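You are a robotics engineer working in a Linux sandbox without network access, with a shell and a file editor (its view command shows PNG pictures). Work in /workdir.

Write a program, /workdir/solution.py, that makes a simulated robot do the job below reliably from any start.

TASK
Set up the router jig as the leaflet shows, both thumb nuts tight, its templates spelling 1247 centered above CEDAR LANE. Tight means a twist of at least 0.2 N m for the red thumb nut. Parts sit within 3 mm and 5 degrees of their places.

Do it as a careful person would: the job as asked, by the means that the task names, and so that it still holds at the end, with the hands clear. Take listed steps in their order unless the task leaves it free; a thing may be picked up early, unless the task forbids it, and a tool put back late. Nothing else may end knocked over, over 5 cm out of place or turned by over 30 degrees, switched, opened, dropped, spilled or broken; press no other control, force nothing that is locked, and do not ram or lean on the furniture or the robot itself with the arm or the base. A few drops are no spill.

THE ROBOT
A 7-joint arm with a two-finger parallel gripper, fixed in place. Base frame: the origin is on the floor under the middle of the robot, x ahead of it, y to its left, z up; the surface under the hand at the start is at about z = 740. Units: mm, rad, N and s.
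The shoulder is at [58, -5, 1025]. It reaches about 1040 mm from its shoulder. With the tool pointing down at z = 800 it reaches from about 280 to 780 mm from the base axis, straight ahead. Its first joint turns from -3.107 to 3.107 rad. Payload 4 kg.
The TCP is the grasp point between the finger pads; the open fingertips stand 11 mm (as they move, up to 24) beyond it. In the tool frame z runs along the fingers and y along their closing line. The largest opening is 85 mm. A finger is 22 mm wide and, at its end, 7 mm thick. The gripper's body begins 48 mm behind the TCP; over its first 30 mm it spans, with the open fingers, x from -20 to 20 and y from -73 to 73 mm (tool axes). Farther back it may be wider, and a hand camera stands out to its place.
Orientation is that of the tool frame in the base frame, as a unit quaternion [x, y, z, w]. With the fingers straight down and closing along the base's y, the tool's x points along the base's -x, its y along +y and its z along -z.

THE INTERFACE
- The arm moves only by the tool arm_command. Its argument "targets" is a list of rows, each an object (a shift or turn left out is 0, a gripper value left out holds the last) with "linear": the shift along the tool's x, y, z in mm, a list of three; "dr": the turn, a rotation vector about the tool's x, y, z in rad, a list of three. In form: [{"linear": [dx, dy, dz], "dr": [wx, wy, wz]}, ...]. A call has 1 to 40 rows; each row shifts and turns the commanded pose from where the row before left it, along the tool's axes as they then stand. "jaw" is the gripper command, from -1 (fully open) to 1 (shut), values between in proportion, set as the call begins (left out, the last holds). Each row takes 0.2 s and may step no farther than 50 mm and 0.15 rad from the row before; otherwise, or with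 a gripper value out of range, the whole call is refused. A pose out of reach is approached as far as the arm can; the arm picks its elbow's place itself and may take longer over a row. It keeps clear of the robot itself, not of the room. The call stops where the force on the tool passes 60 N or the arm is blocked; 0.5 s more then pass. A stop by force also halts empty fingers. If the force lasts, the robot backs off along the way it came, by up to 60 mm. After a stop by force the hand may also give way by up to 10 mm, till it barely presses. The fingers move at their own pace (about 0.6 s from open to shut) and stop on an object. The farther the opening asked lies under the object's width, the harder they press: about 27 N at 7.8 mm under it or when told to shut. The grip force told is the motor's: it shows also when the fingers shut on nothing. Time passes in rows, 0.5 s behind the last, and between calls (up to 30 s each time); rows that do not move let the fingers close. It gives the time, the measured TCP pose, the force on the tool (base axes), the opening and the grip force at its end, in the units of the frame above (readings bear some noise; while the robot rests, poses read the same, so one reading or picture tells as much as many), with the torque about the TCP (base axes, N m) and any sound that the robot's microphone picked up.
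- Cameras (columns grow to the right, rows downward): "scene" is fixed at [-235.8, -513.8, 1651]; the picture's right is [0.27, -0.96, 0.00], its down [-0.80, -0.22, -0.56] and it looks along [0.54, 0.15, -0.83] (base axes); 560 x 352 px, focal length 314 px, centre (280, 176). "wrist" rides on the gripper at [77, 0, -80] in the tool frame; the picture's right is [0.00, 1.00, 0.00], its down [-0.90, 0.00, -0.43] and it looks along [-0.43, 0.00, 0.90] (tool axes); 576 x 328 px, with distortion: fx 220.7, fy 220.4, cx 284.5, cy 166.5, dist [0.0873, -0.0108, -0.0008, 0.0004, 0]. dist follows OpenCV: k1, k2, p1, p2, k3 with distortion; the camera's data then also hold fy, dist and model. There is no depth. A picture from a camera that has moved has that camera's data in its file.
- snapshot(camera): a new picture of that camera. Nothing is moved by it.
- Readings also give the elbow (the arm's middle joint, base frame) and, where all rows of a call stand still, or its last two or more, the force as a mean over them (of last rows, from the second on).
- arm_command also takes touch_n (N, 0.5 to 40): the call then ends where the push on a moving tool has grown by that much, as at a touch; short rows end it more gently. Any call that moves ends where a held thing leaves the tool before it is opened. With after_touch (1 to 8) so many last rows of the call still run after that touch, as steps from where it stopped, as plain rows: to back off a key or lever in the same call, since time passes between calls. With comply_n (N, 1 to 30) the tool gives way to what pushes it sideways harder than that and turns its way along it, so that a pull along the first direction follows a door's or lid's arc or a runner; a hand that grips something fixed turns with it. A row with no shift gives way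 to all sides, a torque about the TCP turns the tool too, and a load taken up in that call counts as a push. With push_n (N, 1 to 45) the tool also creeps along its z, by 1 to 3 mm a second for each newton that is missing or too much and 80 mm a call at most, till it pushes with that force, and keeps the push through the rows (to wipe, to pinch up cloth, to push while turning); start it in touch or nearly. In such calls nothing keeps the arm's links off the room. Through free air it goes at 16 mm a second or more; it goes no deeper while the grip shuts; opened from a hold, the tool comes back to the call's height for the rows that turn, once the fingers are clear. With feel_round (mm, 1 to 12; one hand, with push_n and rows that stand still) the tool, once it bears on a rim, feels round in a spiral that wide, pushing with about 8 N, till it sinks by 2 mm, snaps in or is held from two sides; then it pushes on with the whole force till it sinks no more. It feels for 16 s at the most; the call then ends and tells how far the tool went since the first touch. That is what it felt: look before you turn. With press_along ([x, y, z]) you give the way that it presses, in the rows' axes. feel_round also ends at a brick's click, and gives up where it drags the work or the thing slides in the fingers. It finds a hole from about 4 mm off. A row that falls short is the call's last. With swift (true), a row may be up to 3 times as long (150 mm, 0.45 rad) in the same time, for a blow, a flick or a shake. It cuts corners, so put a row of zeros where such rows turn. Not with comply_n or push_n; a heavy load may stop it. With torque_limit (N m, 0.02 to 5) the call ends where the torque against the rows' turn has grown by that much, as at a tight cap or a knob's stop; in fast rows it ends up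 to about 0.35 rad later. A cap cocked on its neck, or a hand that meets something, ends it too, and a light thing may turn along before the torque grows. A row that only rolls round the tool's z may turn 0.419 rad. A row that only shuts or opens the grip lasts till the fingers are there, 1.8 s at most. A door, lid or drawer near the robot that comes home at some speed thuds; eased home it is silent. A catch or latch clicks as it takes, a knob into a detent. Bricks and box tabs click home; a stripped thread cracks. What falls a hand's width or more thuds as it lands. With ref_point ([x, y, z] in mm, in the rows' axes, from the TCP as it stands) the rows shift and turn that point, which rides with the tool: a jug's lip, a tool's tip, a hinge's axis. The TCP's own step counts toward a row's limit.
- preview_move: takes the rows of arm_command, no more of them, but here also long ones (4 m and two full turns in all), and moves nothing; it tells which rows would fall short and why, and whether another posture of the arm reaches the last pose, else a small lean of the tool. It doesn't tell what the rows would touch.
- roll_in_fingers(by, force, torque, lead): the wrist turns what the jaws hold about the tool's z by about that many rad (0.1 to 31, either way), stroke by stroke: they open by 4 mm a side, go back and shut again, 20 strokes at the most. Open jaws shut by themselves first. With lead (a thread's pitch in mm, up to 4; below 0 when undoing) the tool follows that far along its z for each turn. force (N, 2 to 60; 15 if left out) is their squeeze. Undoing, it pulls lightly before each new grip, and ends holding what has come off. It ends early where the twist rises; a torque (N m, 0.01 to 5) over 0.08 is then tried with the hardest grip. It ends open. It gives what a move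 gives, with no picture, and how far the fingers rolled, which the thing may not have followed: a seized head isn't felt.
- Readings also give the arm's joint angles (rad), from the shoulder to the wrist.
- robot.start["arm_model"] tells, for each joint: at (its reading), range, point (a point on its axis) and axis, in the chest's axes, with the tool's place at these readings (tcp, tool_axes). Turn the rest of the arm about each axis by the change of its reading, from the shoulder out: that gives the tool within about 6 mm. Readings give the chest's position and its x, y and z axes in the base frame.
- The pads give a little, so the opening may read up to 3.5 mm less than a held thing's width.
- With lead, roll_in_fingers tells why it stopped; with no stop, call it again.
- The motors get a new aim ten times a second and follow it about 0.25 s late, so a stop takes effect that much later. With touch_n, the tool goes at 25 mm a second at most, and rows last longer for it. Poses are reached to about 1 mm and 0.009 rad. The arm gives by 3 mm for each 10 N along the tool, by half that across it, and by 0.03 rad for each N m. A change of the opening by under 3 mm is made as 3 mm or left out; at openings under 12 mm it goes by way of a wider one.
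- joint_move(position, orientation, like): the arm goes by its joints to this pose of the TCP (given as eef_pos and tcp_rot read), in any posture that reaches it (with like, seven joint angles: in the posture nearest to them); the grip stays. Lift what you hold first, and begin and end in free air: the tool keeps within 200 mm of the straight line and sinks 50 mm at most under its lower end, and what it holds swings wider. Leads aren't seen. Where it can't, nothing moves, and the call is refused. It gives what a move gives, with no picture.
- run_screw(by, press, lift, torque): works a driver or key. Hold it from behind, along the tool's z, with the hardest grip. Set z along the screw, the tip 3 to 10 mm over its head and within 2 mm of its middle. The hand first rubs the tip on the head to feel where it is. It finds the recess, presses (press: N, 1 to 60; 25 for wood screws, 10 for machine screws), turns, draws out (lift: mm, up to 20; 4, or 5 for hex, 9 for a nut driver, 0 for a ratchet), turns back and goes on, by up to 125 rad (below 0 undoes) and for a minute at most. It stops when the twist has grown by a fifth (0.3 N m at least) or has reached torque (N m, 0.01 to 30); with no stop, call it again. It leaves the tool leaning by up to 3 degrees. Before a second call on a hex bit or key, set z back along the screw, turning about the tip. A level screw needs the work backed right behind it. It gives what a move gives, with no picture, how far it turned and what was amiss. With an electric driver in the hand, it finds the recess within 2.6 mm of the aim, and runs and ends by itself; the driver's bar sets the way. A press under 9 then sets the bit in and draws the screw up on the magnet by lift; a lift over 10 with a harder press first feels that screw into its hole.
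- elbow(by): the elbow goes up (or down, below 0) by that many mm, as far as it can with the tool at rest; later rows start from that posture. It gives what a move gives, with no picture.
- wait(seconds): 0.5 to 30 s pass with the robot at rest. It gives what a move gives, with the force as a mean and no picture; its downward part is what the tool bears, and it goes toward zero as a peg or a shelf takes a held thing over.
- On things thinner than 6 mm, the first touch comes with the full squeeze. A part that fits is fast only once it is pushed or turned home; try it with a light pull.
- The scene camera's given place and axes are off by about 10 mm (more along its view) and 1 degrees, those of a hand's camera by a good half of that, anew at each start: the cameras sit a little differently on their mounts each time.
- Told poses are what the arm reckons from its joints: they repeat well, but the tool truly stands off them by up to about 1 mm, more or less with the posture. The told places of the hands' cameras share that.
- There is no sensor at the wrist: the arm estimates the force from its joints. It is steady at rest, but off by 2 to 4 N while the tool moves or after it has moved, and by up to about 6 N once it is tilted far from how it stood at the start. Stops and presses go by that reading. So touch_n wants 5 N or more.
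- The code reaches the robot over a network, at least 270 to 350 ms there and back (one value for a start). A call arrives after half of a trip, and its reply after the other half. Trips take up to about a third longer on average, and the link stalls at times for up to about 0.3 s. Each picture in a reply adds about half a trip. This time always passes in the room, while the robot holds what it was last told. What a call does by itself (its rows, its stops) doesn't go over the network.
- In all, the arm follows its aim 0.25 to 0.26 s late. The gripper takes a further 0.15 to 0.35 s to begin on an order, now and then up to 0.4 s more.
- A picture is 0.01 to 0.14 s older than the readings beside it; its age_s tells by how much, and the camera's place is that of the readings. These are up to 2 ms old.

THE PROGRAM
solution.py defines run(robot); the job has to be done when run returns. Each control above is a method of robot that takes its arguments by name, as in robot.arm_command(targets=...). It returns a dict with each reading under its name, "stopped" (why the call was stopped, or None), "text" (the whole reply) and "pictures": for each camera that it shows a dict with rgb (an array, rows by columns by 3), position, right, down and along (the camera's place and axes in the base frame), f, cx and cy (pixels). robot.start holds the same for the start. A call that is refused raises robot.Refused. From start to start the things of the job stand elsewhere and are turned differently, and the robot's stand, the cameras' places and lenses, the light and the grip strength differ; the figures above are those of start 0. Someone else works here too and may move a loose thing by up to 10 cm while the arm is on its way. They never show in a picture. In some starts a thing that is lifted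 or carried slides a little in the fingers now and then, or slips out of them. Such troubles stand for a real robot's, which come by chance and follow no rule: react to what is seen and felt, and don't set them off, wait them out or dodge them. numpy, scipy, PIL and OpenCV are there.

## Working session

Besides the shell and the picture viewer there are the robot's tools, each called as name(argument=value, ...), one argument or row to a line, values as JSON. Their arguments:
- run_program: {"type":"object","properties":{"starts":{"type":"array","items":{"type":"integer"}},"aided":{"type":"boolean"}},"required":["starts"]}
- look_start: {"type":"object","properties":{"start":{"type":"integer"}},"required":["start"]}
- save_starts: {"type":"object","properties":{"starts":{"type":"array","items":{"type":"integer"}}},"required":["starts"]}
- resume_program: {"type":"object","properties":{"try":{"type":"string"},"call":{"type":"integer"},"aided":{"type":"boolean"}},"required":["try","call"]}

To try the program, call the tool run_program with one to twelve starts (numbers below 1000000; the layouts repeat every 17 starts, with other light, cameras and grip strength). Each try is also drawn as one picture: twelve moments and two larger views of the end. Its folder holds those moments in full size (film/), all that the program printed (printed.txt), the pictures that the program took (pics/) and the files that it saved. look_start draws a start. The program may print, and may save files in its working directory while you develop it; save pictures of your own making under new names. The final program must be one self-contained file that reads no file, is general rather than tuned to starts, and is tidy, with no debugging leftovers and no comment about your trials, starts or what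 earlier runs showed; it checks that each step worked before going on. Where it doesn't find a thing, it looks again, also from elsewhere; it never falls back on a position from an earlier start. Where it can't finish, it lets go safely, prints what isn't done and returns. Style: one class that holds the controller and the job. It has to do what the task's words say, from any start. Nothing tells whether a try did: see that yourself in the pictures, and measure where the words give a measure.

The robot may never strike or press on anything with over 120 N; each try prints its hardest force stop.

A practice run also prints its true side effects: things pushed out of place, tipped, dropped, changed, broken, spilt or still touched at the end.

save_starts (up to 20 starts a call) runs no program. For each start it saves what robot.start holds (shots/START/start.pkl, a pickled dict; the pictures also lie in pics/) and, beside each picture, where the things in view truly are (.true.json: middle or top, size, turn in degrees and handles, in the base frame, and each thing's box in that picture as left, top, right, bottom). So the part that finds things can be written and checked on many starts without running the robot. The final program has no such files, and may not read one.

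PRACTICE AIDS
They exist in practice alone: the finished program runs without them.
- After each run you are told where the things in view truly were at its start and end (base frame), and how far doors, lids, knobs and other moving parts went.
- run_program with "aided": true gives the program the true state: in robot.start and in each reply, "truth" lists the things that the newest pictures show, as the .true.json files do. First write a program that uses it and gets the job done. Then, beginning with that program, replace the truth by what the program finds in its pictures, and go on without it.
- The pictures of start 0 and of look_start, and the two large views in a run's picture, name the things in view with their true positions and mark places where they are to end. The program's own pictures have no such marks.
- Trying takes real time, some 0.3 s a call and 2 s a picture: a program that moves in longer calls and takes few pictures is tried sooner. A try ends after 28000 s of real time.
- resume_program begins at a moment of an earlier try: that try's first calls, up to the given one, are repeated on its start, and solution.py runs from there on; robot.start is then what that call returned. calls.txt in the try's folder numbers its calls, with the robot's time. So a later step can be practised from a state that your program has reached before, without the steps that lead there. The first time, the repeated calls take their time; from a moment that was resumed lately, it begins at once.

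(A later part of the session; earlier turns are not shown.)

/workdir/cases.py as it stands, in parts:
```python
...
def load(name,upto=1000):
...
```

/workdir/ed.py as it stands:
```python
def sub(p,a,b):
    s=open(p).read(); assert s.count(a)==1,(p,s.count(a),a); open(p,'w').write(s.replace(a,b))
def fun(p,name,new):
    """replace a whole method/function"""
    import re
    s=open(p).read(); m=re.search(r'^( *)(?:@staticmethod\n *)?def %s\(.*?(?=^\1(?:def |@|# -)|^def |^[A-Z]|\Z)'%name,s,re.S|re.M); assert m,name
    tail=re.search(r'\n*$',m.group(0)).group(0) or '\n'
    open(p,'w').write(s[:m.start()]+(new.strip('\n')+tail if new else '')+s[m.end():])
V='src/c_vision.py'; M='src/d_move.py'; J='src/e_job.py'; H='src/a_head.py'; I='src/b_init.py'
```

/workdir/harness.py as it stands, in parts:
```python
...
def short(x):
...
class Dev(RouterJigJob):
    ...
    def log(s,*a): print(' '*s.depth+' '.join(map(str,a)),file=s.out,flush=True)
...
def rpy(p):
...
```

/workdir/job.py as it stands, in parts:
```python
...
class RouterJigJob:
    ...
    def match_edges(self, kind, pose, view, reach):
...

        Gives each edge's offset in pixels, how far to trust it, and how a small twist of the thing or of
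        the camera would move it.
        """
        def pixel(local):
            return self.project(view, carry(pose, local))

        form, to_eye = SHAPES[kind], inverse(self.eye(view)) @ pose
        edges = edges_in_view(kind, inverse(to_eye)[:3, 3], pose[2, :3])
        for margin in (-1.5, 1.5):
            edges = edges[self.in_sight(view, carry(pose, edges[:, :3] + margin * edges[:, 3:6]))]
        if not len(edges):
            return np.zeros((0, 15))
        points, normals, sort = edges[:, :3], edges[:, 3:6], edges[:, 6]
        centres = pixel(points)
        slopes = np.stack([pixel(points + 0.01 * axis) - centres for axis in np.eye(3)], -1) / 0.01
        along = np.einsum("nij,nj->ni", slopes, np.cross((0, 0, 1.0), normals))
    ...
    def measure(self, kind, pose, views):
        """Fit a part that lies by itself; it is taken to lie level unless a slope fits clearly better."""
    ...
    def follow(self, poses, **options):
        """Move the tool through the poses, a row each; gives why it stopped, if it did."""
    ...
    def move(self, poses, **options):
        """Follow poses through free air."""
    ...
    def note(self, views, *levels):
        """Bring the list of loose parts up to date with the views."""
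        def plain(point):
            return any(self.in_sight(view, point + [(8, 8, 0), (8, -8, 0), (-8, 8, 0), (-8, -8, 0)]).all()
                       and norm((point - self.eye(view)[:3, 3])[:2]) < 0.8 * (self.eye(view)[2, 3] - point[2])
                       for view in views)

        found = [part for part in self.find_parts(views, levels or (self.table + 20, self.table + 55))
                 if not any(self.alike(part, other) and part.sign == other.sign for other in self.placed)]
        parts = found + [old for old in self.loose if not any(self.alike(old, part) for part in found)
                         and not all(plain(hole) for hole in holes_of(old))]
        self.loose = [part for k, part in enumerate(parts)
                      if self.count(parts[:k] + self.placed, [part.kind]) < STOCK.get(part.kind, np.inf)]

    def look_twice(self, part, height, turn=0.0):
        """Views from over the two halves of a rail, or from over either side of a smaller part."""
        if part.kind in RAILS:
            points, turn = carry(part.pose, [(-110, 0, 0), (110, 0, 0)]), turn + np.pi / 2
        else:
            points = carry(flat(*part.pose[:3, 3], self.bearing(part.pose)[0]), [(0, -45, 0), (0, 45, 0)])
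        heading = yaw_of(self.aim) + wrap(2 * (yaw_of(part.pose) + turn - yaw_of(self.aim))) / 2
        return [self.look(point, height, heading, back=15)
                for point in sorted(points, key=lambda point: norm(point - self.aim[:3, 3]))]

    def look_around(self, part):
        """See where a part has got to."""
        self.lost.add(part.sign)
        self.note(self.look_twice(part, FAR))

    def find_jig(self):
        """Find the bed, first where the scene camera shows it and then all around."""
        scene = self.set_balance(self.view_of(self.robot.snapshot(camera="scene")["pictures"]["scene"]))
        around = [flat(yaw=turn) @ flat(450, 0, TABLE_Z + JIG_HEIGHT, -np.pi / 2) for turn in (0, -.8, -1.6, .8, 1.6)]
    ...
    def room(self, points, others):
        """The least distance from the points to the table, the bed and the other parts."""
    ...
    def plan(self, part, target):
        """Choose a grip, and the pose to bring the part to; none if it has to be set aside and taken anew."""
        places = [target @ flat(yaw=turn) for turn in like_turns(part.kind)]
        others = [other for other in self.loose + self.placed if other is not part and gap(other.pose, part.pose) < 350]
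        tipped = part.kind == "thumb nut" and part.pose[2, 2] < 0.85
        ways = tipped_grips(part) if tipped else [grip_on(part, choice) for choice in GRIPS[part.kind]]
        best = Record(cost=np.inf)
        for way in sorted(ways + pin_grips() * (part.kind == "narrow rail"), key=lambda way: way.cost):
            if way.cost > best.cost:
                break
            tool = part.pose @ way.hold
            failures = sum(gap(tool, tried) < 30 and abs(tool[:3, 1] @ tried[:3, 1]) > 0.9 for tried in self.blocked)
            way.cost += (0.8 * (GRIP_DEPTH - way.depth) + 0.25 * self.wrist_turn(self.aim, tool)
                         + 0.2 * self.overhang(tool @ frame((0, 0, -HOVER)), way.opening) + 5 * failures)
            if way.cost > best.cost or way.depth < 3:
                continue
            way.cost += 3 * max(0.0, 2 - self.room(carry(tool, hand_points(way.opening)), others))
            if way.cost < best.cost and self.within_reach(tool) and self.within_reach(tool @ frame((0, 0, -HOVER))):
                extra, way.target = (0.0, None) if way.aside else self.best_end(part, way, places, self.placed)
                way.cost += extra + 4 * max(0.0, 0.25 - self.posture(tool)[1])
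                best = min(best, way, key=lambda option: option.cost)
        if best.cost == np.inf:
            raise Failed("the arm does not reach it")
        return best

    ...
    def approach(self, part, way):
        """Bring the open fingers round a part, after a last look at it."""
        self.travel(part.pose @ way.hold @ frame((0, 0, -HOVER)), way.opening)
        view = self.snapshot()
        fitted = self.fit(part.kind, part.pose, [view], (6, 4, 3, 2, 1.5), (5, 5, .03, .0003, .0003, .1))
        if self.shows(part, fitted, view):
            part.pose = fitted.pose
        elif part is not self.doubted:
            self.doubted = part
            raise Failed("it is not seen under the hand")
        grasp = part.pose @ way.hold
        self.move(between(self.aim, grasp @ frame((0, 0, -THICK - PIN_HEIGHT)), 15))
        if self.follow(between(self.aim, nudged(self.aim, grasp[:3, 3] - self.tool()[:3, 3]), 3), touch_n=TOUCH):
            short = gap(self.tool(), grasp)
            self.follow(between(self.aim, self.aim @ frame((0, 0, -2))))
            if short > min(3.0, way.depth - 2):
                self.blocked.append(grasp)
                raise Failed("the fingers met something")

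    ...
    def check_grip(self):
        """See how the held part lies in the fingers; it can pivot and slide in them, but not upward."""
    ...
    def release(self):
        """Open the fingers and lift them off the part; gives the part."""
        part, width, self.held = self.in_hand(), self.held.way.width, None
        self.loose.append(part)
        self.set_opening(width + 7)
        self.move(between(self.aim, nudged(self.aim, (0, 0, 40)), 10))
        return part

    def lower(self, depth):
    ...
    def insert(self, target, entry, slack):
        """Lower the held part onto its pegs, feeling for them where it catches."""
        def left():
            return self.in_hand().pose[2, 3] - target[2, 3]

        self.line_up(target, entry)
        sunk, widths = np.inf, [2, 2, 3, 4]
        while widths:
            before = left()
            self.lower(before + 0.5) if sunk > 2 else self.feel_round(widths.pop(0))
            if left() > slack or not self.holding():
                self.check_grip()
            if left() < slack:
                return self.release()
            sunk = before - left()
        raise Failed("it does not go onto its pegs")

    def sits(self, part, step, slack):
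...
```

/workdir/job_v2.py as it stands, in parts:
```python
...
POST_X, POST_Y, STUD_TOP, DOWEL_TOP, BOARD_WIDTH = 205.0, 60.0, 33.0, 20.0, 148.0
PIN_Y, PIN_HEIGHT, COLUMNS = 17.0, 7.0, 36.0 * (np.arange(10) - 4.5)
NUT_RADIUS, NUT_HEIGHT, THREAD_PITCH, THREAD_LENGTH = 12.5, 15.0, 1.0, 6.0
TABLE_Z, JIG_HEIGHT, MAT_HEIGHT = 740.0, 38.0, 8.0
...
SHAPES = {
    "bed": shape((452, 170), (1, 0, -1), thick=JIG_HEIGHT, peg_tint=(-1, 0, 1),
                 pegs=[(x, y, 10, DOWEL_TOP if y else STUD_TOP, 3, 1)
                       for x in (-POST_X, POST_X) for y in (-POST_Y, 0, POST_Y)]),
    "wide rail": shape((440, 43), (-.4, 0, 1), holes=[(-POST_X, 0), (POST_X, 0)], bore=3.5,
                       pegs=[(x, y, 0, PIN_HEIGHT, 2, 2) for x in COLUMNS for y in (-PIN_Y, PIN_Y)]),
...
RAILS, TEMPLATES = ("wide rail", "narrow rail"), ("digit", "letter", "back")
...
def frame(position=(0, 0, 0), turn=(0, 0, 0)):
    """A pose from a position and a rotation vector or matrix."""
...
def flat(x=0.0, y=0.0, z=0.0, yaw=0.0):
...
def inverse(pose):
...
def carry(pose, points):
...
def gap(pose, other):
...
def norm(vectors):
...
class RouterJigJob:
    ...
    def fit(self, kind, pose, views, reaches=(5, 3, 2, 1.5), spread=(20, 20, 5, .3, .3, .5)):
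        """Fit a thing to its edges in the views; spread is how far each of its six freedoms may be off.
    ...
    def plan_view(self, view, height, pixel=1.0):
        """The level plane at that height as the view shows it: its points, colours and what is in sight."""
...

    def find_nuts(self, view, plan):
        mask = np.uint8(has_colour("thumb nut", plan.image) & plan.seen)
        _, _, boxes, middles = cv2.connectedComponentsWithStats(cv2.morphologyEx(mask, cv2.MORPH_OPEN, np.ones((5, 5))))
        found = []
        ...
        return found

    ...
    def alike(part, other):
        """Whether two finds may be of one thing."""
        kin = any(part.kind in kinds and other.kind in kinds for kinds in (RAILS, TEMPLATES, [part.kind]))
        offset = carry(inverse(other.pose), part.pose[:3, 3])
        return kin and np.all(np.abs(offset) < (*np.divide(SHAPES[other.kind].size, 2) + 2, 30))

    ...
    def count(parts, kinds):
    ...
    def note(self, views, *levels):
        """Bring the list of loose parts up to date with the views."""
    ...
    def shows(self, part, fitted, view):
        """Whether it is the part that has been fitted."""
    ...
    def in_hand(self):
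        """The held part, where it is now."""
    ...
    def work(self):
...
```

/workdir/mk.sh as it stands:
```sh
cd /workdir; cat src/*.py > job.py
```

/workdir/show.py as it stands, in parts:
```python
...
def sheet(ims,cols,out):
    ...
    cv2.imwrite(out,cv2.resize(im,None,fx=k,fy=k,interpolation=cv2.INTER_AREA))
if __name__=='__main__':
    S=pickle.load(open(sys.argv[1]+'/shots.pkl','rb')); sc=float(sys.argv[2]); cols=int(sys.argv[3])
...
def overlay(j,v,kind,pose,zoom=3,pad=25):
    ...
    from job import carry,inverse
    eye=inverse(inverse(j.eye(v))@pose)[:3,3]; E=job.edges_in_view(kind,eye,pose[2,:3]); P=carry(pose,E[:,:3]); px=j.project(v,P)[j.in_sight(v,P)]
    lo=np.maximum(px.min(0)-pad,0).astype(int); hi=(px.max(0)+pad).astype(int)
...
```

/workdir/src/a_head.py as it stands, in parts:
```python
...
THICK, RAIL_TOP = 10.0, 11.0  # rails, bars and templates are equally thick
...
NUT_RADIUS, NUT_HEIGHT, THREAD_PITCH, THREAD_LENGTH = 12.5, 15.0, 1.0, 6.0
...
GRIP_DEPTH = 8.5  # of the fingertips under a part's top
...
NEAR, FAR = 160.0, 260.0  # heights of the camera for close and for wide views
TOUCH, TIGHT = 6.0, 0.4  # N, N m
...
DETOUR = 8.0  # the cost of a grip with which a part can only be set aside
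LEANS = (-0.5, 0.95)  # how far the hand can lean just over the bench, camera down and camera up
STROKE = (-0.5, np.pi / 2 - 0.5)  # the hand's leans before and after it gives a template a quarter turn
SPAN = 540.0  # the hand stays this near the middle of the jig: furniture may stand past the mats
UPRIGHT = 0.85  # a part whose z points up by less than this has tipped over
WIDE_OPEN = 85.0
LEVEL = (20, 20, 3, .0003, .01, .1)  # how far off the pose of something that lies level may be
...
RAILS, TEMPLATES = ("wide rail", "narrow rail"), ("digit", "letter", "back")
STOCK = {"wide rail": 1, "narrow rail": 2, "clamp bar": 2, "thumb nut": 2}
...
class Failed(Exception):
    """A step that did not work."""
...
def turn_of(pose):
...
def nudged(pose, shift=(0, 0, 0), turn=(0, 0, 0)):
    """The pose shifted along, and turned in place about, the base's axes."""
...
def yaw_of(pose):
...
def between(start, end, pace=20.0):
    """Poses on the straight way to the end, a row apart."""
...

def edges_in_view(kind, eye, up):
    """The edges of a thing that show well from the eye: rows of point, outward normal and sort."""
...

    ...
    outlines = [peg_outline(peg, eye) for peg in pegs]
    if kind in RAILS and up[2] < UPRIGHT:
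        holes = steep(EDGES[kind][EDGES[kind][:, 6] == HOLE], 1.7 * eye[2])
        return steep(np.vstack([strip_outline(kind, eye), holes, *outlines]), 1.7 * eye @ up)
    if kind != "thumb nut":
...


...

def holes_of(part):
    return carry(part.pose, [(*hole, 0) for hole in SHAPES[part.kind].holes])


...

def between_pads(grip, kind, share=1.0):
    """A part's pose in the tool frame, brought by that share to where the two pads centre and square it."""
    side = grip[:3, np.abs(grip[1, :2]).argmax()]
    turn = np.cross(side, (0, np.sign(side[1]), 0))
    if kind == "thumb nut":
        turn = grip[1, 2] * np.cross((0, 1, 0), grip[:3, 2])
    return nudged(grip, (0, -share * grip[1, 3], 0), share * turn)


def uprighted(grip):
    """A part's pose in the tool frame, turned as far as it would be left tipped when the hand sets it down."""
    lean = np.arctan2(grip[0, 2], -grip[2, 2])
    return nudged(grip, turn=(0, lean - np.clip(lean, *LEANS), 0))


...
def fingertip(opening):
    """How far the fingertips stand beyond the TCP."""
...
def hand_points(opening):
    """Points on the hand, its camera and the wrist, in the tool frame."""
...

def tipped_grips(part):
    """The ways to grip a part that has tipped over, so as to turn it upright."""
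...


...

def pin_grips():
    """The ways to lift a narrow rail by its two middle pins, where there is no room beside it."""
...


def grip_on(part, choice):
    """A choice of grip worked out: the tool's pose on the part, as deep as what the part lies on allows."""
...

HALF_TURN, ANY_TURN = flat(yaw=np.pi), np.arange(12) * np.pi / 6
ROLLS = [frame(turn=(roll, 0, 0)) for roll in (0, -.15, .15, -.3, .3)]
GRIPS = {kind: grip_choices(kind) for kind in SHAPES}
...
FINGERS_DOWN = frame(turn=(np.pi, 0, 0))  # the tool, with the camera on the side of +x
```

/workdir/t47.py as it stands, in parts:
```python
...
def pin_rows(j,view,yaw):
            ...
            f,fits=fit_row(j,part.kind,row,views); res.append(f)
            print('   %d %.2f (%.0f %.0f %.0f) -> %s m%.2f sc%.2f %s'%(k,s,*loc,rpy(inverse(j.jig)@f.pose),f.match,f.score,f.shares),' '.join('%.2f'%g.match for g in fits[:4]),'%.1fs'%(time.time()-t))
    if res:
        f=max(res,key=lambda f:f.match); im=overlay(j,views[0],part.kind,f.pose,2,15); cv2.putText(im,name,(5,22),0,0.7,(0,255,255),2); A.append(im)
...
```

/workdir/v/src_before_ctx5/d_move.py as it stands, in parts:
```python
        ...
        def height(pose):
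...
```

View /workdir/v/a.png

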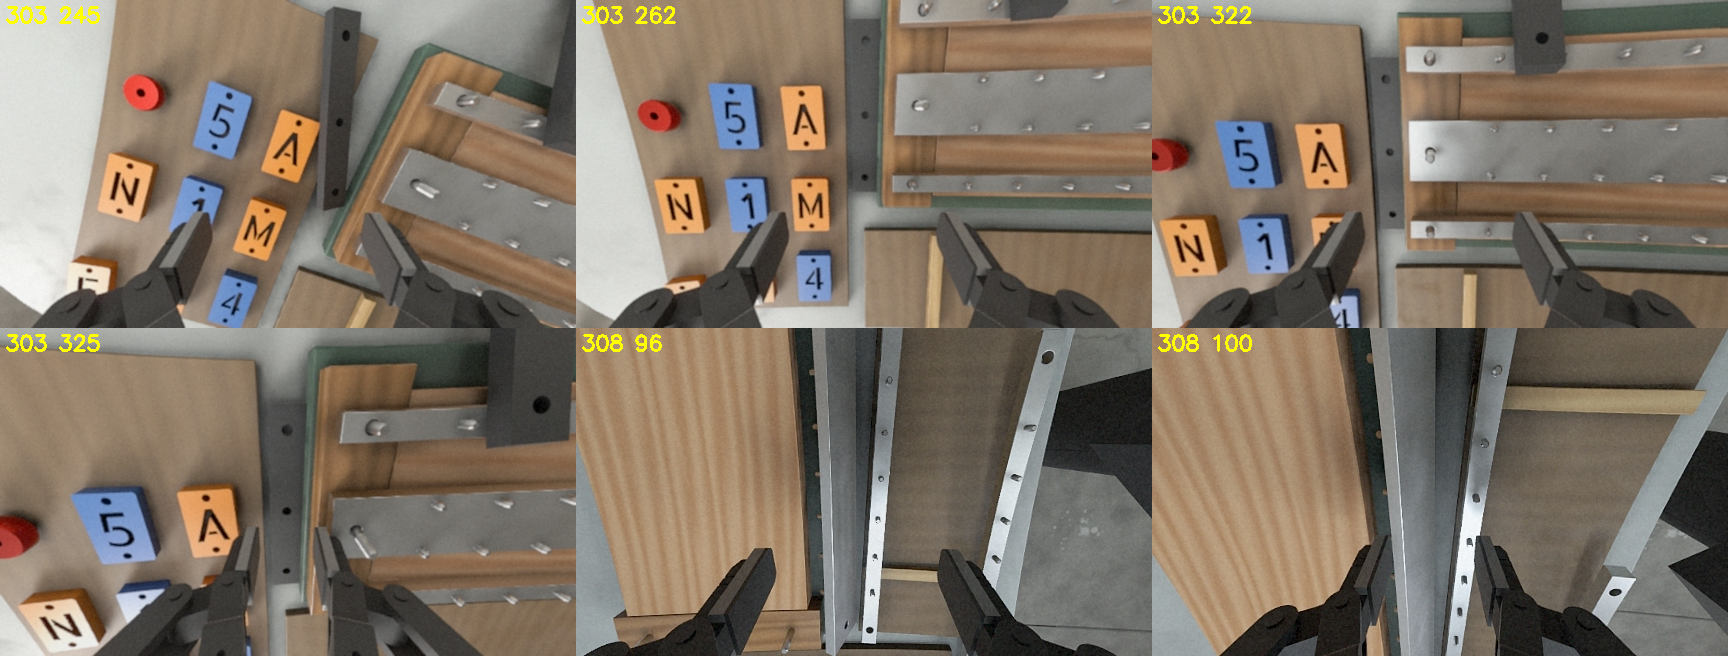

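```bash
cd /workdir
cat > p2.py <<'E'
from ed import *
sub(V,'''    def find_nuts(self, view, plan):''','''    def pin_rows(self, view, near):
        """The likeliest rows of pins in a view that lie about as the pose does; their spacing tells their height."""
        plan, way, eye = self.plan_view(view, self.jig[2, 3]), near[:2, 0], self.eye(view)[:3, 3]
        smooth = cv2.GaussianBlur(plan.image, (0, 0), 1.0)
        before, after = (smooth - np.roll(smooth, np.round(side * way[::-1]).astype(int), (0, 1)) for side in (-6, 6))
        speck = np.sqrt(np.maximum(before * after, 0).sum(-1)) * plan.seen
        spots = np.argwhere((speck > 6) & (speck == cv2.dilate(speck, np.ones((9, 9)))))[:, ::-1]
        steps = (spots[None] - spots[:, None]) / 4
        i, k = np.nonzero((np.abs(norm(steps) / PIN_PITCH - 1) < 0.17) & (steps @ way > 0.93 * norm(steps)))
        counts = np.add.outer(np.arange(-5, 1), np.arange(19) / 2)[..., None]
        rows = (spots[i, None, None] + counts * steps[i, k, None, None]).reshape(-1, 19, 2)
        x, y = np.clip(rows + 0.5, 0, len(speck) - 1).astype(int).T
        strength, poses = np.log(cv2.dilate(speck, np.ones((5, 5)))[y, x] + 3), []
        for row in rows[np.argsort(-np.tanh(strength[::2] - np.median(strength[1::2], 0)).mean(0))[:300]]:
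            middle, step = plan.points[0, 0] + (*row[9], 0), row[2] - row[0]
            pose = flat(*eye + (middle - eye) * PIN_PITCH / norm(step), np.arctan2(step[1], step[0]))
            if gap(pose, near) < 130 and all(norm((inverse(other) @ pose)[1:3, 3] / (1, 3)) > 6 for other in poses):
                poses.append(pose)
        return poses[:5]

    def find_fallen_rail(self, part, views):
        """A rail that has fallen from the hand, whichever way it has rolled, as long as a row of its pins shows."""
        def best(starts):
            return max((self.fit(part.kind, start, views, (4, 3, 2, 1.5), (10, 10, 10, .3, .1, .1))
                        for start in starts), key=lambda fitted: fitted.match)

        found = []
        for row in (row for view in views for row in self.pin_rows(view, part.pose)):
            rough = best(row @ frame(turn=(roll, 0, 0)) @ flat(0, -y, -PIN_HEIGHT / 2)
                         for roll, y in product(np.arange(-4, 5) * 0.45, set(SHAPES[part.kind].pegs[:, 1])))
            fitted = best(rough.pose @ flat(count * PIN_PITCH) for count in range(-2, 3))
            rail = Record(kind=part.kind, sign=None, pose=fitted.pose, match=fitted.match, fitted=fitted)
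            if not any(self.alike(rail, other) for other in self.loose + self.placed):
                found.append(rail)
        return sorted(found, key=lambda rail: -rail.match)

    def find_nuts(self, view, plan):''')
sub(H,'PIN_Y, PIN_HEIGHT, COLUMNS = 17.0, 7.0, 36.0 * (np.arange(10) - 4.5)\n','PIN_Y, PIN_HEIGHT, PIN_PITCH = 17.0, 7.0, 36.0\nCOLUMNS = PIN_PITCH * (np.arange(10) - 4.5)\n')
sub(V,'''        offset = carry(inverse(other.pose), part.pose[:3, 3])
        return kin and np.all(np.abs(offset) < (*np.divide(SHAPES[other.kind].size, 2) + 2, 30))''','''        offset, depth = carry(inverse(other.pose), part.pose[:3, 3]), 8 if part.kind in RAILS else 30
        return kin and np.all(np.abs(offset) < (*np.divide(SHAPES[other.kind].size, 2) + 2, depth))''')
E
python3 p2.py; sh mk.sh; cat > t48.py <<'E'
from cases import *
from show import sheet,overlay
import sys,time,job
from multiprocessing import Pool
def one(name):
    j,V=load(name,2); part=j.in_hand(); views=list(V.values()); j.note(views); t=time.time()
    n=j.count(j.loose+j.placed,[part.kind]); res=j.find_fallen_rail(part,views); s='%s %s known %d %.0fs'%(name,part.kind,n,time.time()-t)
    last=None; k=0
    for r in res:
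        if k<2 and (last is None or not j.alike(r,last)): s+='\n     %s m%.2f sc%.2f %s'%(rpy(inverse(j.jig)@r.pose),r.match,r.fitted.score,r.fitted.shares); k+=1; last=last or r
    im=overlay(j,views[0],part.kind,res[0].pose,2,12) if res else np.zeros((50,50,3),np.uint8); cv2.putText(im,name,(5,22),0,0.7,(0,255,255),2)
    return s,im
if __name__=='__main__':
    if os.environ.get('T'):
        for k in RAILS: exec(os.environ['T'])
    R=Pool(4).map(one,sys.argv[1:]); print('\n'.join(r[0] for r in R)); sheet([r[1] for r in R],2,'v/a.png')
E
nproc; C="300_157 301_151 304_58 306_188 308_54 310_133 311_106 347_82 351_58 354_114 382_82 309_58"; OMP_NUM_THREADS=1 python3 t48.py $C
```

```text
2
300_157 narrow rail known 2 10s
     (34.28 11.37 27.13 yaw 0.12 pitch -0.64 roll -96.69) m0.50 sc0.40 [0.43 0.   0.7 ]
     (0.86 -14.34 16.10 yaw 0.03 pitch -0.18 roll 143.11) m0.49 sc0.53 [0.54 0.   0.59]
301_151 narrow rail known 0 12s
     (15.90 32.24 11.02 yaw 179.84 pitch 0.20 roll 89.44) m0.77 sc0.93 [0.96 0.   0.72]
     (44.96 23.02 34.39 yaw 179.80 pitch -0.27 roll -88.73) m0.64 sc0.86 [0.89 0.   0.51]
304_58 wide rail known 0 26s
     (15.15 -85.11 -20.09 yaw 0.27 pitch 0.57 roll -84.00) m0.62 sc0.99 [1.   0.   0.51]
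     (15.97 -132.63 -24.29 yaw 2.23 pitch -0.35 roll -76.55) m0.53 sc0.52 [0.53 0.   0.66]
306_188 narrow rail known 2 11s
     (7.44 20.34 29.87 yaw 1.09 pitch -4.41 roll -45.45) m0.42 sc0.50 [0.51 0.23 0.44]
     (-109.22 37.69 36.39 yaw -13.89 pitch -1.21 roll 118.21) m0.26 sc0.19 [0.19 0.   0.4 ]
308_54 wide rail known 0 26s
     (-13.34 -86.51 -23.05 yaw -179.96 pitch -0.30 roll 83.44) m0.55 sc0.57 [0.77 0.   0.53]
     (27.16 -145.71 3.16 yaw 177.16 pitch 0.31 roll -74.34) m0.47 sc0.46 [0.67 0.   0.47]
310_133 narrow rail known 1 12s
     (-17.31 -37.92 9.36 yaw -179.47 pitch 0.16 roll -92.20) m0.80 sc0.97 [0.98 0.   0.8 ]
     (-15.57 -38.89 -1.68 yaw -179.59 pitch -1.03 roll -87.44) m0.73 sc0.96 [0.98 0.   0.61]
311_106 narrow rail known 1 12s
     (2.24 38.05 9.99 yaw -179.66 pitch 0.13 roll -97.11) m0.80 sc0.96 [0.97 0.   0.78]
     (-1.74 36.24 -0.81 yaw -179.91 pitch -1.62 roll -68.62) m0.72 sc0.96 [0.97 0.   0.56]
347_82 narrow rail known 1 11s
     (-6.77 -109.34 -36.96 yaw 178.22 pitch 1.03 roll 102.76) m0.54 sc0.49 [0.5 0.  0.7]
     (-121.06 -83.91 33.88 yaw 156.89 pitch 0.01 roll -4.31) m0.23 sc0.11 [0.13 0.38 0.38]
351_58 wide rail known 0 15s
     (-4.78 -107.57 -15.49 yaw -179.93 pitch 0.23 roll -41.17) m0.61 sc0.86 [0.88 0.   0.63]
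     (-46.53 116.39 29.96 yaw -173.65 pitch 0.64 roll 51.60) m0.30 sc0.26 [0.28 0.   0.36]
354_114 narrow rail known 1 11s
     (-9.56 -6.27 27.84 yaw -179.90 pitch 0.64 roll 51.16) m0.55 sc0.46 [0.53 0.25 0.75]
     (-43.79 19.02 0.56 yaw -179.80 pitch 2.48 roll 90.12) m0.50 sc0.48 [0.49 0.   0.58]
382_82 narrow rail known 1 7s
     (8.26 36.82 9.51 yaw -179.94 pitch 0.38 roll 94.49) m0.76 sc0.96 [0.98 0.   0.68]
     (-0.17 34.58 -5.78 yaw -179.93 pitch 0.87 roll 105.47) m0.68 sc0.97 [0.98 0.   0.49]
309_58 wide rail known 1 12s
     (6.74 -149.37 -29.03 yaw 3.09 pitch -1.44 roll 76.08) m0.75 sc0.85 [0.93 0.   0.74]
     (-20.68 -145.18 22.01 yaw 3.24 pitch -2.00 roll -103.97) m0.52 sc0.48 [0.48 0.   0.58]
```

View /workdir/v/a.png

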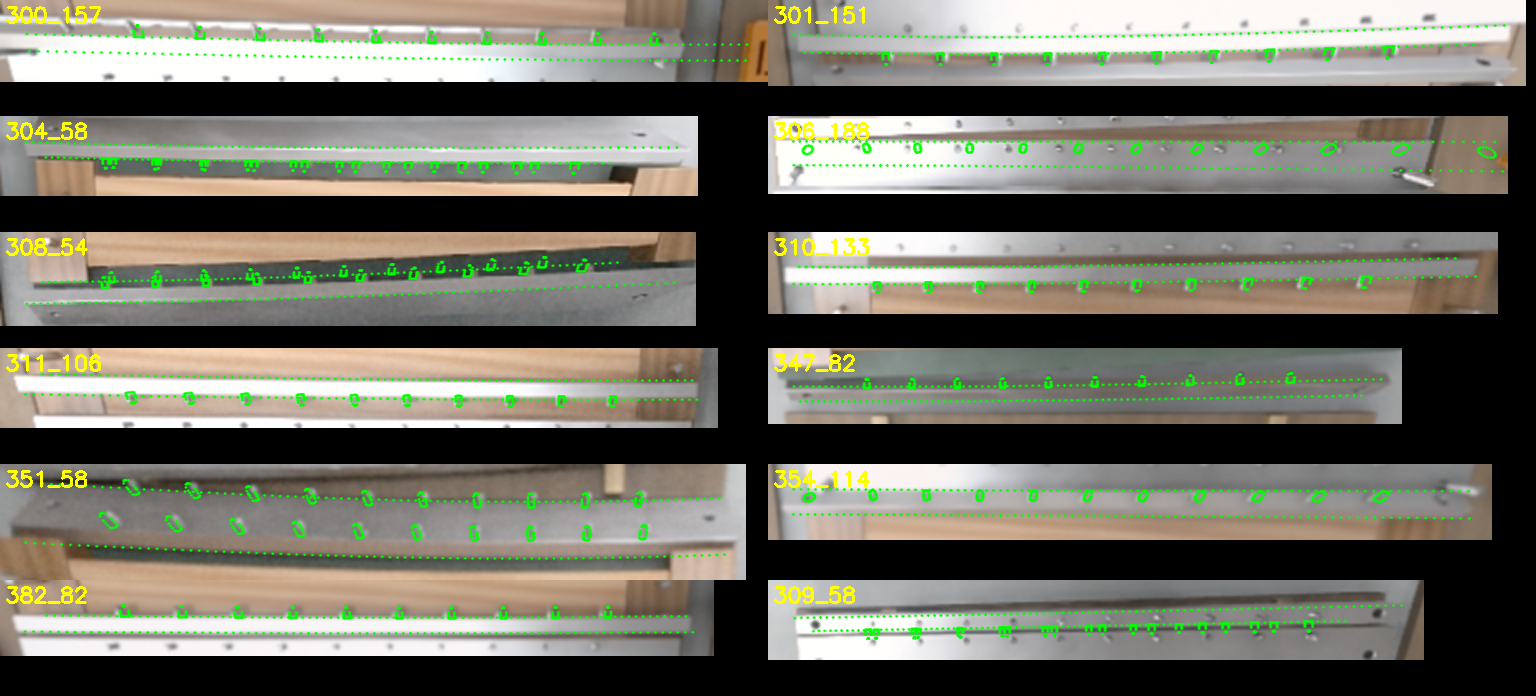

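```bash
cd /workdir; cat > p3.py <<'E'
from ed import *
fun(V,'find_fallen_rail','''    def find_fallen_rail(self, part, views):
        """Near where a rail was, the best find of one that has rolled but shows a row of pins; as a list."""
        def best(starts):
            return max((self.fit(part.kind, start, views, (4, 3, 2, 1.5), (10, 10, 10, .3, .1, .1))
                        for start in starts), key=lambda fitted: fitted.match)

        found = []
        for row in (row for view in views for row in self.pin_rows(view, part.pose)):
            rough = best(row @ frame(turn=(roll, 0, 0)) @ flat(0, -y, -PIN_HEIGHT / 2)
                         for roll, y in product(np.arange(-4, 5) * 0.45, set(SHAPES[part.kind].pegs[:, 1])))
            fitted = best(rough.pose @ flat(count * PIN_PITCH) for count in range(-2, 3))
            rail = Record(kind=part.kind, sign=None, pose=fitted.pose, score=fitted.match)
            if rail.score > 0.45 and gap(rail.pose, part.pose) > 4:
                found += [rail] * (not any(self.alike(rail, other) for other in self.loose + self.placed))
        return sorted(found, key=lambda rail: -rail.score)[:1]
''')
fun(M,'look_around','''    def look_around(self, part):
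        """See where a part has got to."""
        self.lost.add(part.sign)
        views = self.look_twice(part, FAR)
        self.note(views)
        if part.kind in RAILS and self.count(self.loose + self.placed, [part.kind]) < STOCK[part.kind]:
            self.loose += self.find_fallen_rail(part, views)
''')
sub(M,'''                         and not all(plain(hole) for hole in holes_of(old))]''','''                         and (on_edge(old.pose) or not all(plain(hole) for hole in holes_of(old)))]''')
sub(M,'''            points, turn = carry(part.pose, [(-110, 0, 0), (110, 0, 0)]), turn + np.pi / 2
''','''            half, turn = np.array([110, 45 * on_edge(part.pose), 0]), turn + np.pi / 2
            points = carry(flat(*part.pose[:3, 3], yaw_of(part.pose)), [-half, half])
''')
sub(H,'''def holes_of(part):''','''def on_edge(pose):
    """Whether a part has rolled well over about its length."""
    return abs(pose[2, 1]) > 0.5


def holes_of(part):''')
sub(H,'UPRIGHT = 0.85  # a part whose z points up by less than this has tipped over\n','')
sub(H,'def edges_in_view(kind, eye, up):','def edges_in_view(kind, eye, pose):')
sub(H,'if kind in RAILS and up[2] < UPRIGHT:','if kind in RAILS and on_edge(pose):')
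sub(H,'1.7 * eye @ up)','1.7 * eye @ pose[2, :3])')
sub(V,'inverse(to_eye)[:3, 3], pose[2, :3])','inverse(to_eye)[:3, 3], pose)')
fun(H,'between_pads','''def between_pads(grip, kind, share=1.0):
    """A part's pose in the tool frame, brought by that share to where the two pads square and centre it."""
    side = grip[:3, np.abs(grip[1, :3]).argmax()]
    turn = np.cross(side, (0, np.sign(side[1]), 0))
    if kind == "thumb nut":
        turn = grip[1, 2] * np.cross((0, 1, 0), grip[:3, 2])
    grip = nudged(grip, turn=share * turn)
    return nudged(grip, (0, -share * carry(grip, (0, 0, -THICK / 2))[1], 0))
''')
sub(H,'''    lean = np.arctan2(grip[0, 2], -grip[2, 2])
''','''    if abs(grip[1, 2]) > 0.7:  # it is held by its faces
        return grip @ frame(turn=(np.sign(grip[2, 1]) * (np.pi / 2 - MOST_ROLL), 0, 0))
    lean = np.arctan2(grip[0, 2], -grip[2, 2])
''')
sub(H,'''STROKE = (''','''MOST_ROLL = 0.7  # how far it can roll sideways there
STROKE = (''')
fun(H,'tipped_grips','''def righting_grip(part, hold, width, cost=0.0):
    """A grip by which to set a part aside; the more upright the hand, and in the end the part, the better."""
    left, lean = norm(turn_of(hold @ uprighted(inverse(hold)))), norm((part.pose @ hold)[:2, 2])
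    return Record(hold=hold, width=width, opening=width + 10, depth=GRIP_DEPTH, aside=True,
                  cost=DETOUR + cost + 20 * left + 4 * lean)


def nut_grips(part):
    """The ways to grip a nut that has tipped over."""
    width, holds = 2 * NUT_RADIUS, []
    middle, up = carry(part.pose, (0, 0, -THICK / 2)), part.pose[:3, 2]
    floor = middle[2] - THICK / 2 * abs(up[2]) - NUT_RADIUS * norm(up[:2])
    for turn, lean in product(ANY_TURN + np.arctan2(up[1], up[0]), np.linspace(*LEANS, 15)):
        tool = flat(*middle, turn) @ FINGERS_DOWN @ frame(turn=(0, lean, 0)) @ frame((0, 0, 3 - fingertip(width)))
        lowest = middle[2] - 3 * np.cos(lean) - 11.3 * np.sin(abs(lean))
        holds.append(inverse(part.pose) @ nudged(tool, (0, 0, max(0.0, floor + 1.2 - lowest))))
    return [righting_grip(part, hold, width) for hold in holds if abs(hold[2, 1]) < 0.2]


def edge_grips(part):
    """The ways to grip a rail or bar by the two faces of the long edge that is uppermost."""
    edge = frame((0, 0, -THICK / 2), (-np.sign(part.pose[2, 1]) * np.pi / 2, 0, 0))
    holds = [edge @ flat(z=SHAPES[part.kind].size[1] / 2 - GRIP_DEPTH, yaw=turn) @ FINGERS_DOWN
             @ frame(turn=(0, lean, 0)) @ frame((0, 0, -fingertip(THICK))) for turn in (0, np.pi) for lean in (0, .3)]
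    return [righting_grip(part, hold, THICK) for hold in holds]


def pin_grips(part):
    """The ways to lift a rail by the middle two pins of a row."""
    width, ways = PIN_PITCH + 4, []
    for row, turn, lean, shift in product(set(SHAPES[part.kind].pegs[:, 1]), ANY_TURN[3::6], np.arange(-7, 8) / 4,
                                          (0, 5, -5, 9, -9)):
        tips = flat(0, row, 0, turn) @ FINGERS_DOWN @ frame(turn=(0, lean, 0)) @ frame((shift, 0, 4 * np.sin(abs(lean))))
        tips = nudged(tips, (0, 0, 1.2 - carry(tips, list(product((-11.3, 11.3), [0], (0, -20))))[:, 2].min()))
        x, _, z = carry(inverse(tips), [(0, row, z) for z in np.arange(PIN_HEIGHT) + 0.5]).T
        missed = np.sum((np.abs(x) > 10.8) | (z > -0.2))
        if missed < 4 and (part.pose @ tips)[2, 2] < -0.7:
            ways.append(righting_grip(part, tips @ frame((0, 0, -fingertip(width))), width, missed + 0.1 * abs(shift)))
    return ways
''')
import re
s=open(H).read(); a=s.index('def pin_grips():'); b=s.index('def grip_on('); s=s[:a]+s[b:]
s=s.replace('''HALF_TURN, ANY_TURN = ''','''def ways_to_grip(part):
    if part.kind == "thumb nut" and part.pose[2, 2] < 0.85:
        return nut_grips(part)
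    ways = pin_grips(part) if part.kind in RAILS else []
    if on_edge(part.pose) and part.kind not in TEMPLATES:
        ways += edge_grips(part)
    return ways + [grip_on(part, choice) for choice in GRIPS[part.kind] if part.pose[2, 2] > 0.7]


HALF_TURN, ANY_TURN = ''')
open(H,'w').write(s)
sub(J,'''        tipped = part.kind == "thumb nut" and part.pose[2, 2] < 0.85
        ways = tipped_grips(part) if tipped else [grip_on(part, choice) for choice in GRIPS[part.kind]]
''','')
sub(J,'sorted(ways + pin_grips() * (part.kind == "narrow rail"), key','sorted(ways_to_grip(part), key')
sub(J,'''        if self.shows(part, fitted, view):
            part.pose = fitted.pose
        elif''','''        if self.shows(part, fitted, view):
            part.pose = part.pose if on_edge(part.pose) else fitted.pose
        elif''')
sub(J,'''        self.move(between(self.aim, grasp @ frame((0, 0, -THICK - PIN_HEIGHT)), 15))
        if self.follow(between(self.aim, nudged(self.aim, grasp[:3, 3] - self.tool()[:3, 3]), 3), touch_n=TOUCH):
''','''        if (self.follow(between(self.aim, grasp @ frame((0, 0, -THICK - PIN_HEIGHT)), 15), touch_n=2 * TOUCH)
                or self.follow(between(self.aim, nudged(self.aim, grasp[:3, 3] - self.tool()[:3, 3]), 3), touch_n=TOUCH)):
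''')
sub(J,'''        self.move(between(self.aim, nudged(self.aim, (0, 0, 40)), 10))
        return part
''','''        self.move(between(self.aim, nudged(self.aim @ frame((0, 0, -20)), (0, 0, 20)), 10))
        return part
''')
sub(J,'''        raise Failed("it does not go onto its pegs")
''','''        self.move(between(self.aim, target @ flat(z=entry + 20) @ inverse(self.held.grip), 3))
        self.check_grip()
        raise Failed("it does not go onto its pegs")
''')
E
python3 p3.py; sh mk.sh; sed -i 's/edges_in_view(kind,eye,pose\[2,:3\])/edges_in_view(kind,eye,pose)/' show.py; awk 'length>120{print FILENAME": "FNR}' src/*.py; cat > t49.py <<'E'
from cases import *
import sys,time,job
from multiprocessing import Pool
def one(name):
    j,V=load(name,4); part=j.in_hand(); j.held=None; views=list(V.values()); j.look_twice=lambda *a:views[:2]; j.look_around(part)
    s=name
    for r in [p for p in j.loose if p.kind==part.kind and gap(p.pose,part.pose)<130]:
        s+='\n   '+rpy(inverse(j.jig)@r.pose)
        f=j.measure(r.kind,r.pose,views[2:]); s+='\n     near %s m%.2f sc%.2f'%(rpy(inverse(j.jig)@f.pose),f.match,f.score)
        try:
            t=time.time(); w=j.plan(r,j.jig@flat(0,60*(r.kind!='wide rail'),11)); tool=r.pose@w.hold
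            s+='\n     w%.0f cost %.1f room %.1f aside %d tool %s left %.0f %.1fs'%(w.width,w.cost,j.room(carry(tool,hand_points(w.opening)),[o for o in j.loose+j.placed if o is not r]),w.aside,rpy(inverse(j.jig)@tool@FINGERS_DOWN),np.degrees(norm(turn_of(w.hold@uprighted(inverse(w.hold))))),time.time()-t)
        except Failed as e: s+=' '+str(e)
    return s
if __name__=='__main__': print('\n'.join(Pool(2).map(one,sys.argv[1:])))
E
C="300_157 301_151 304_58 306_188 308_54 310_133 311_106 347_82 351_58 354_114 382_82 309_58 340_124"; OMP_NUM_THREADS=1 python3 t49.py $C | sed -E 's/(yaw|pitch|roll) //g'
```

```text
src/a_head.py: 394
src/e_job.py: 113
300_157
301_151
   (15.90 32.24 11.02 179.84 0.20 89.44)
     near (15.90 31.94 11.25 179.92 0.48 94.95) m0.64 sc0.45
     w40 cost 17.6 room 5.2 aside 1 tool (15.89 51.09 28.95 89.77 17.82 -0.21) left 17 0.0s
304_58
   (15.15 -85.11 -20.09 0.27 0.57 -84.00)
     near (15.94 -89.62 -21.76 -0.24 0.67 -90.45) m0.38 sc0.48
     w40 cost 41.7 room -4.4 aside 1 tool (15.47 -74.90 17.28 90.25 -1.94 0.57) left 32 0.1s
306_188
   (0.46 38.02 10.67 1.88 -0.02 -0.00)
     near (0.76 38.18 10.97 1.85 -0.02 -0.00) m0.81 sc0.95
     w40 cost 9.4 room 3.5 aside 1 tool (0.45 38.02 34.37 91.88 0.00 -0.02) left 0 0.2s
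   (1.14 -16.35 27.62 0.07 -0.02 -0.00)
     near (1.53 -16.10 27.95 0.02 -0.02 0.00) m0.75 sc0.79
     w14 cost 0.3 room 7.8 aside 0 tool (1.14 -16.35 43.12 0.07 -0.02 -0.00) left 0 0.0s
308_54
   (-13.34 -86.51 -23.05 -179.96 -0.30 83.44)
     near (-12.42 -90.17 -22.24 179.92 -0.25 82.86) m0.47 sc0.62
     w40 cost 49.2 room -6.9 aside 1 tool (-13.15 -76.66 14.42 90.02 -2.50 0.30) left 32 0.1s
310_133
   (11.84 -103.10 -28.37 -0.11 0.02 -16.68)
     near (12.27 -102.76 -28.26 -0.24 0.02 -0.00) m0.54 sc0.62
     w40 cost 11.5 room 2.6 aside 1 tool (11.84 -104.91 -3.08 89.90 16.68 0.03) left 0 0.3s
   (-17.31 -37.92 9.36 -179.47 0.16 -92.20)
     near (-17.65 -40.86 3.13 -179.58 -0.03 -17.81) m0.61 sc0.98
     w40 cost 19.1 room 2.5 aside 1 tool (-17.18 -57.61 26.37 -89.42 20.58 0.17) left 17 0.0s
311_106
   (2.24 38.05 9.99 -179.66 0.13 -97.11)
     near (3.07 37.29 9.05 -179.56 0.54 -78.82) m0.70 sc1.00
     w10 cost 25.9 room 4.0 aside 1 tool (2.18 40.22 32.94 0.34 -0.13 7.11) left 50 0.0s
347_82
   (-6.77 -109.34 -36.96 178.22 1.03 102.76)
     near (-7.49 -121.24 -15.70 178.16 0.02 -0.00) m0.61 sc1.00
     w40 cost 65.8 room -12.1 aside 1 tool (-6.49 -91.40 -21.44 87.91 16.81 -1.08) left 32 0.1s
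351_58
354_114
   (-9.56 -6.27 27.84 -179.90 0.64 51.16)
     near (-9.56 -6.27 27.84 -179.90 0.03 -0.00) m0.00 sc0.00
     w40 cost 11.9 room 26.2 aside 1 tool (-9.83 9.16 49.12 90.01 8.19 -0.65) left 0 0.0s
382_82
   (8.26 36.82 9.51 -179.94 0.38 94.49)
     near (7.99 36.13 10.10 -179.89 0.46 102.97) m0.75 sc0.98
     w40 cost 22.0 room 4.0 aside 1 tool (8.12 52.29 26.82 90.01 8.55 -0.39) left 32 0.0s
309_58
   (11.81 -171.14 -11.98 2.72 -0.02 -0.00)
     near (11.64 -171.07 -12.03 2.70 -0.01 1.98) m0.82 sc0.99
     w40 cost 9.4 room 2.6 aside 1 tool (11.00 -154.16 11.72 92.72 0.00 -0.02) left 0 0.1s
340_124
   (0.91 -35.82 11.03 179.86 0.00 -0.00)
     near (0.50 -35.19 11.18 179.85 0.00 -0.00) m0.70 sc0.96
     w40 cost 9.4 room 3.7 aside 1 tool (0.91 -35.82 34.73 89.86 -0.00 -0.00) left 0 0.2s
```

```bash
cd /workdir; cat > t50.py <<'E'
from cases import *
from show import sheet,overlay
for name in ('300_157','351_58'):
    j,V=load(name,4); part=j.in_hand(); views=list(V.values()); print(name,rpy(inverse(j.jig)@part.pose),[rpy(inverse(j.jig)@p.pose) for p in j.loose if p.kind in RAILS]); j.note(views[:2]); print('   ',[p.kind+rpy(inverse(j.jig)@p.pose) for p in j.loose if p.kind in RAILS])
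A=[]
for name in ('310_133','301_151','311_106'):
    j,V=load(name,4); part=j.in_hand(); views=list(V.values()); j.note(views[:2]); r=j.find_fallen_rail(part,views[:2])[0]
    f=j.fit(r.kind,r.pose,views[2:],(4,3,2,1.5),(10,10,10,.2,.1,.1)); print(name,rpy(inverse(j.jig)@f.pose),f.match,f.shares)
    f2=j.fit(r.kind,r.pose,views[2:],(8,6,4,3,2,1.5),(20,20,10,.2,.2,.3)); print(name,rpy(inverse(j.jig)@f2.pose),f2.match,f2.shares)
    A.append(overlay(j,views[2],r.kind,f.pose,3,14))
sheet(A,1,'v/a.png')
E
python3 t50.py | sed -E 's/(yaw|pitch|roll) //g'
```

```text
300_157 (-2.97 25.91 59.04 0.08 0.12 -0.07) ['(216.24 -231.77 -3.39 1.68 -4.77 0.02)']
    ['narrow rail(1.09 -236.97 -14.92 179.16 -0.91 0.01)', 'narrow rail(216.24 -231.77 -3.39 1.68 -4.77 0.02)']
351_58 (0.08 15.26 59.11 -180.00 0.20 0.56) ['(-0.26 -133.20 -11.86 -0.03 -0.02 0.00)', '(-0.07 -235.06 -11.72 -0.23 0.55 0.00)']
    ['narrow rail(0.42 -141.78 -12.94 -177.13 0.02 0.00)', 'narrow rail(-0.07 -235.06 -11.72 -0.23 0.55 0.00)']
310_133 (-18.05 -38.56 7.32 -179.45 0.18 -86.92) 0.48850265705100526 [0.58 0.   0.54]
310_133 (-16.69 -43.38 8.05 -179.41 0.32 -56.14) 0.5701393344715204 [0.87 0.   0.43]
301_151 (15.90 31.95 11.24 179.92 0.45 94.89) 0.6394772336256878 [0.7  0.   0.78]
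301_151 (15.90 31.94 11.24 179.92 0.43 94.93) 0.6403961257312987 [0.7  0.   0.77]
311_106 (3.02 37.27 9.03 -179.57 0.48 -79.17) 0.6973960822469814 [1.   0.   0.54]
311_106 (3.02 37.29 9.08 -179.56 0.51 -79.20) 0.6950162461526963 [1.   0.   0.53]
```

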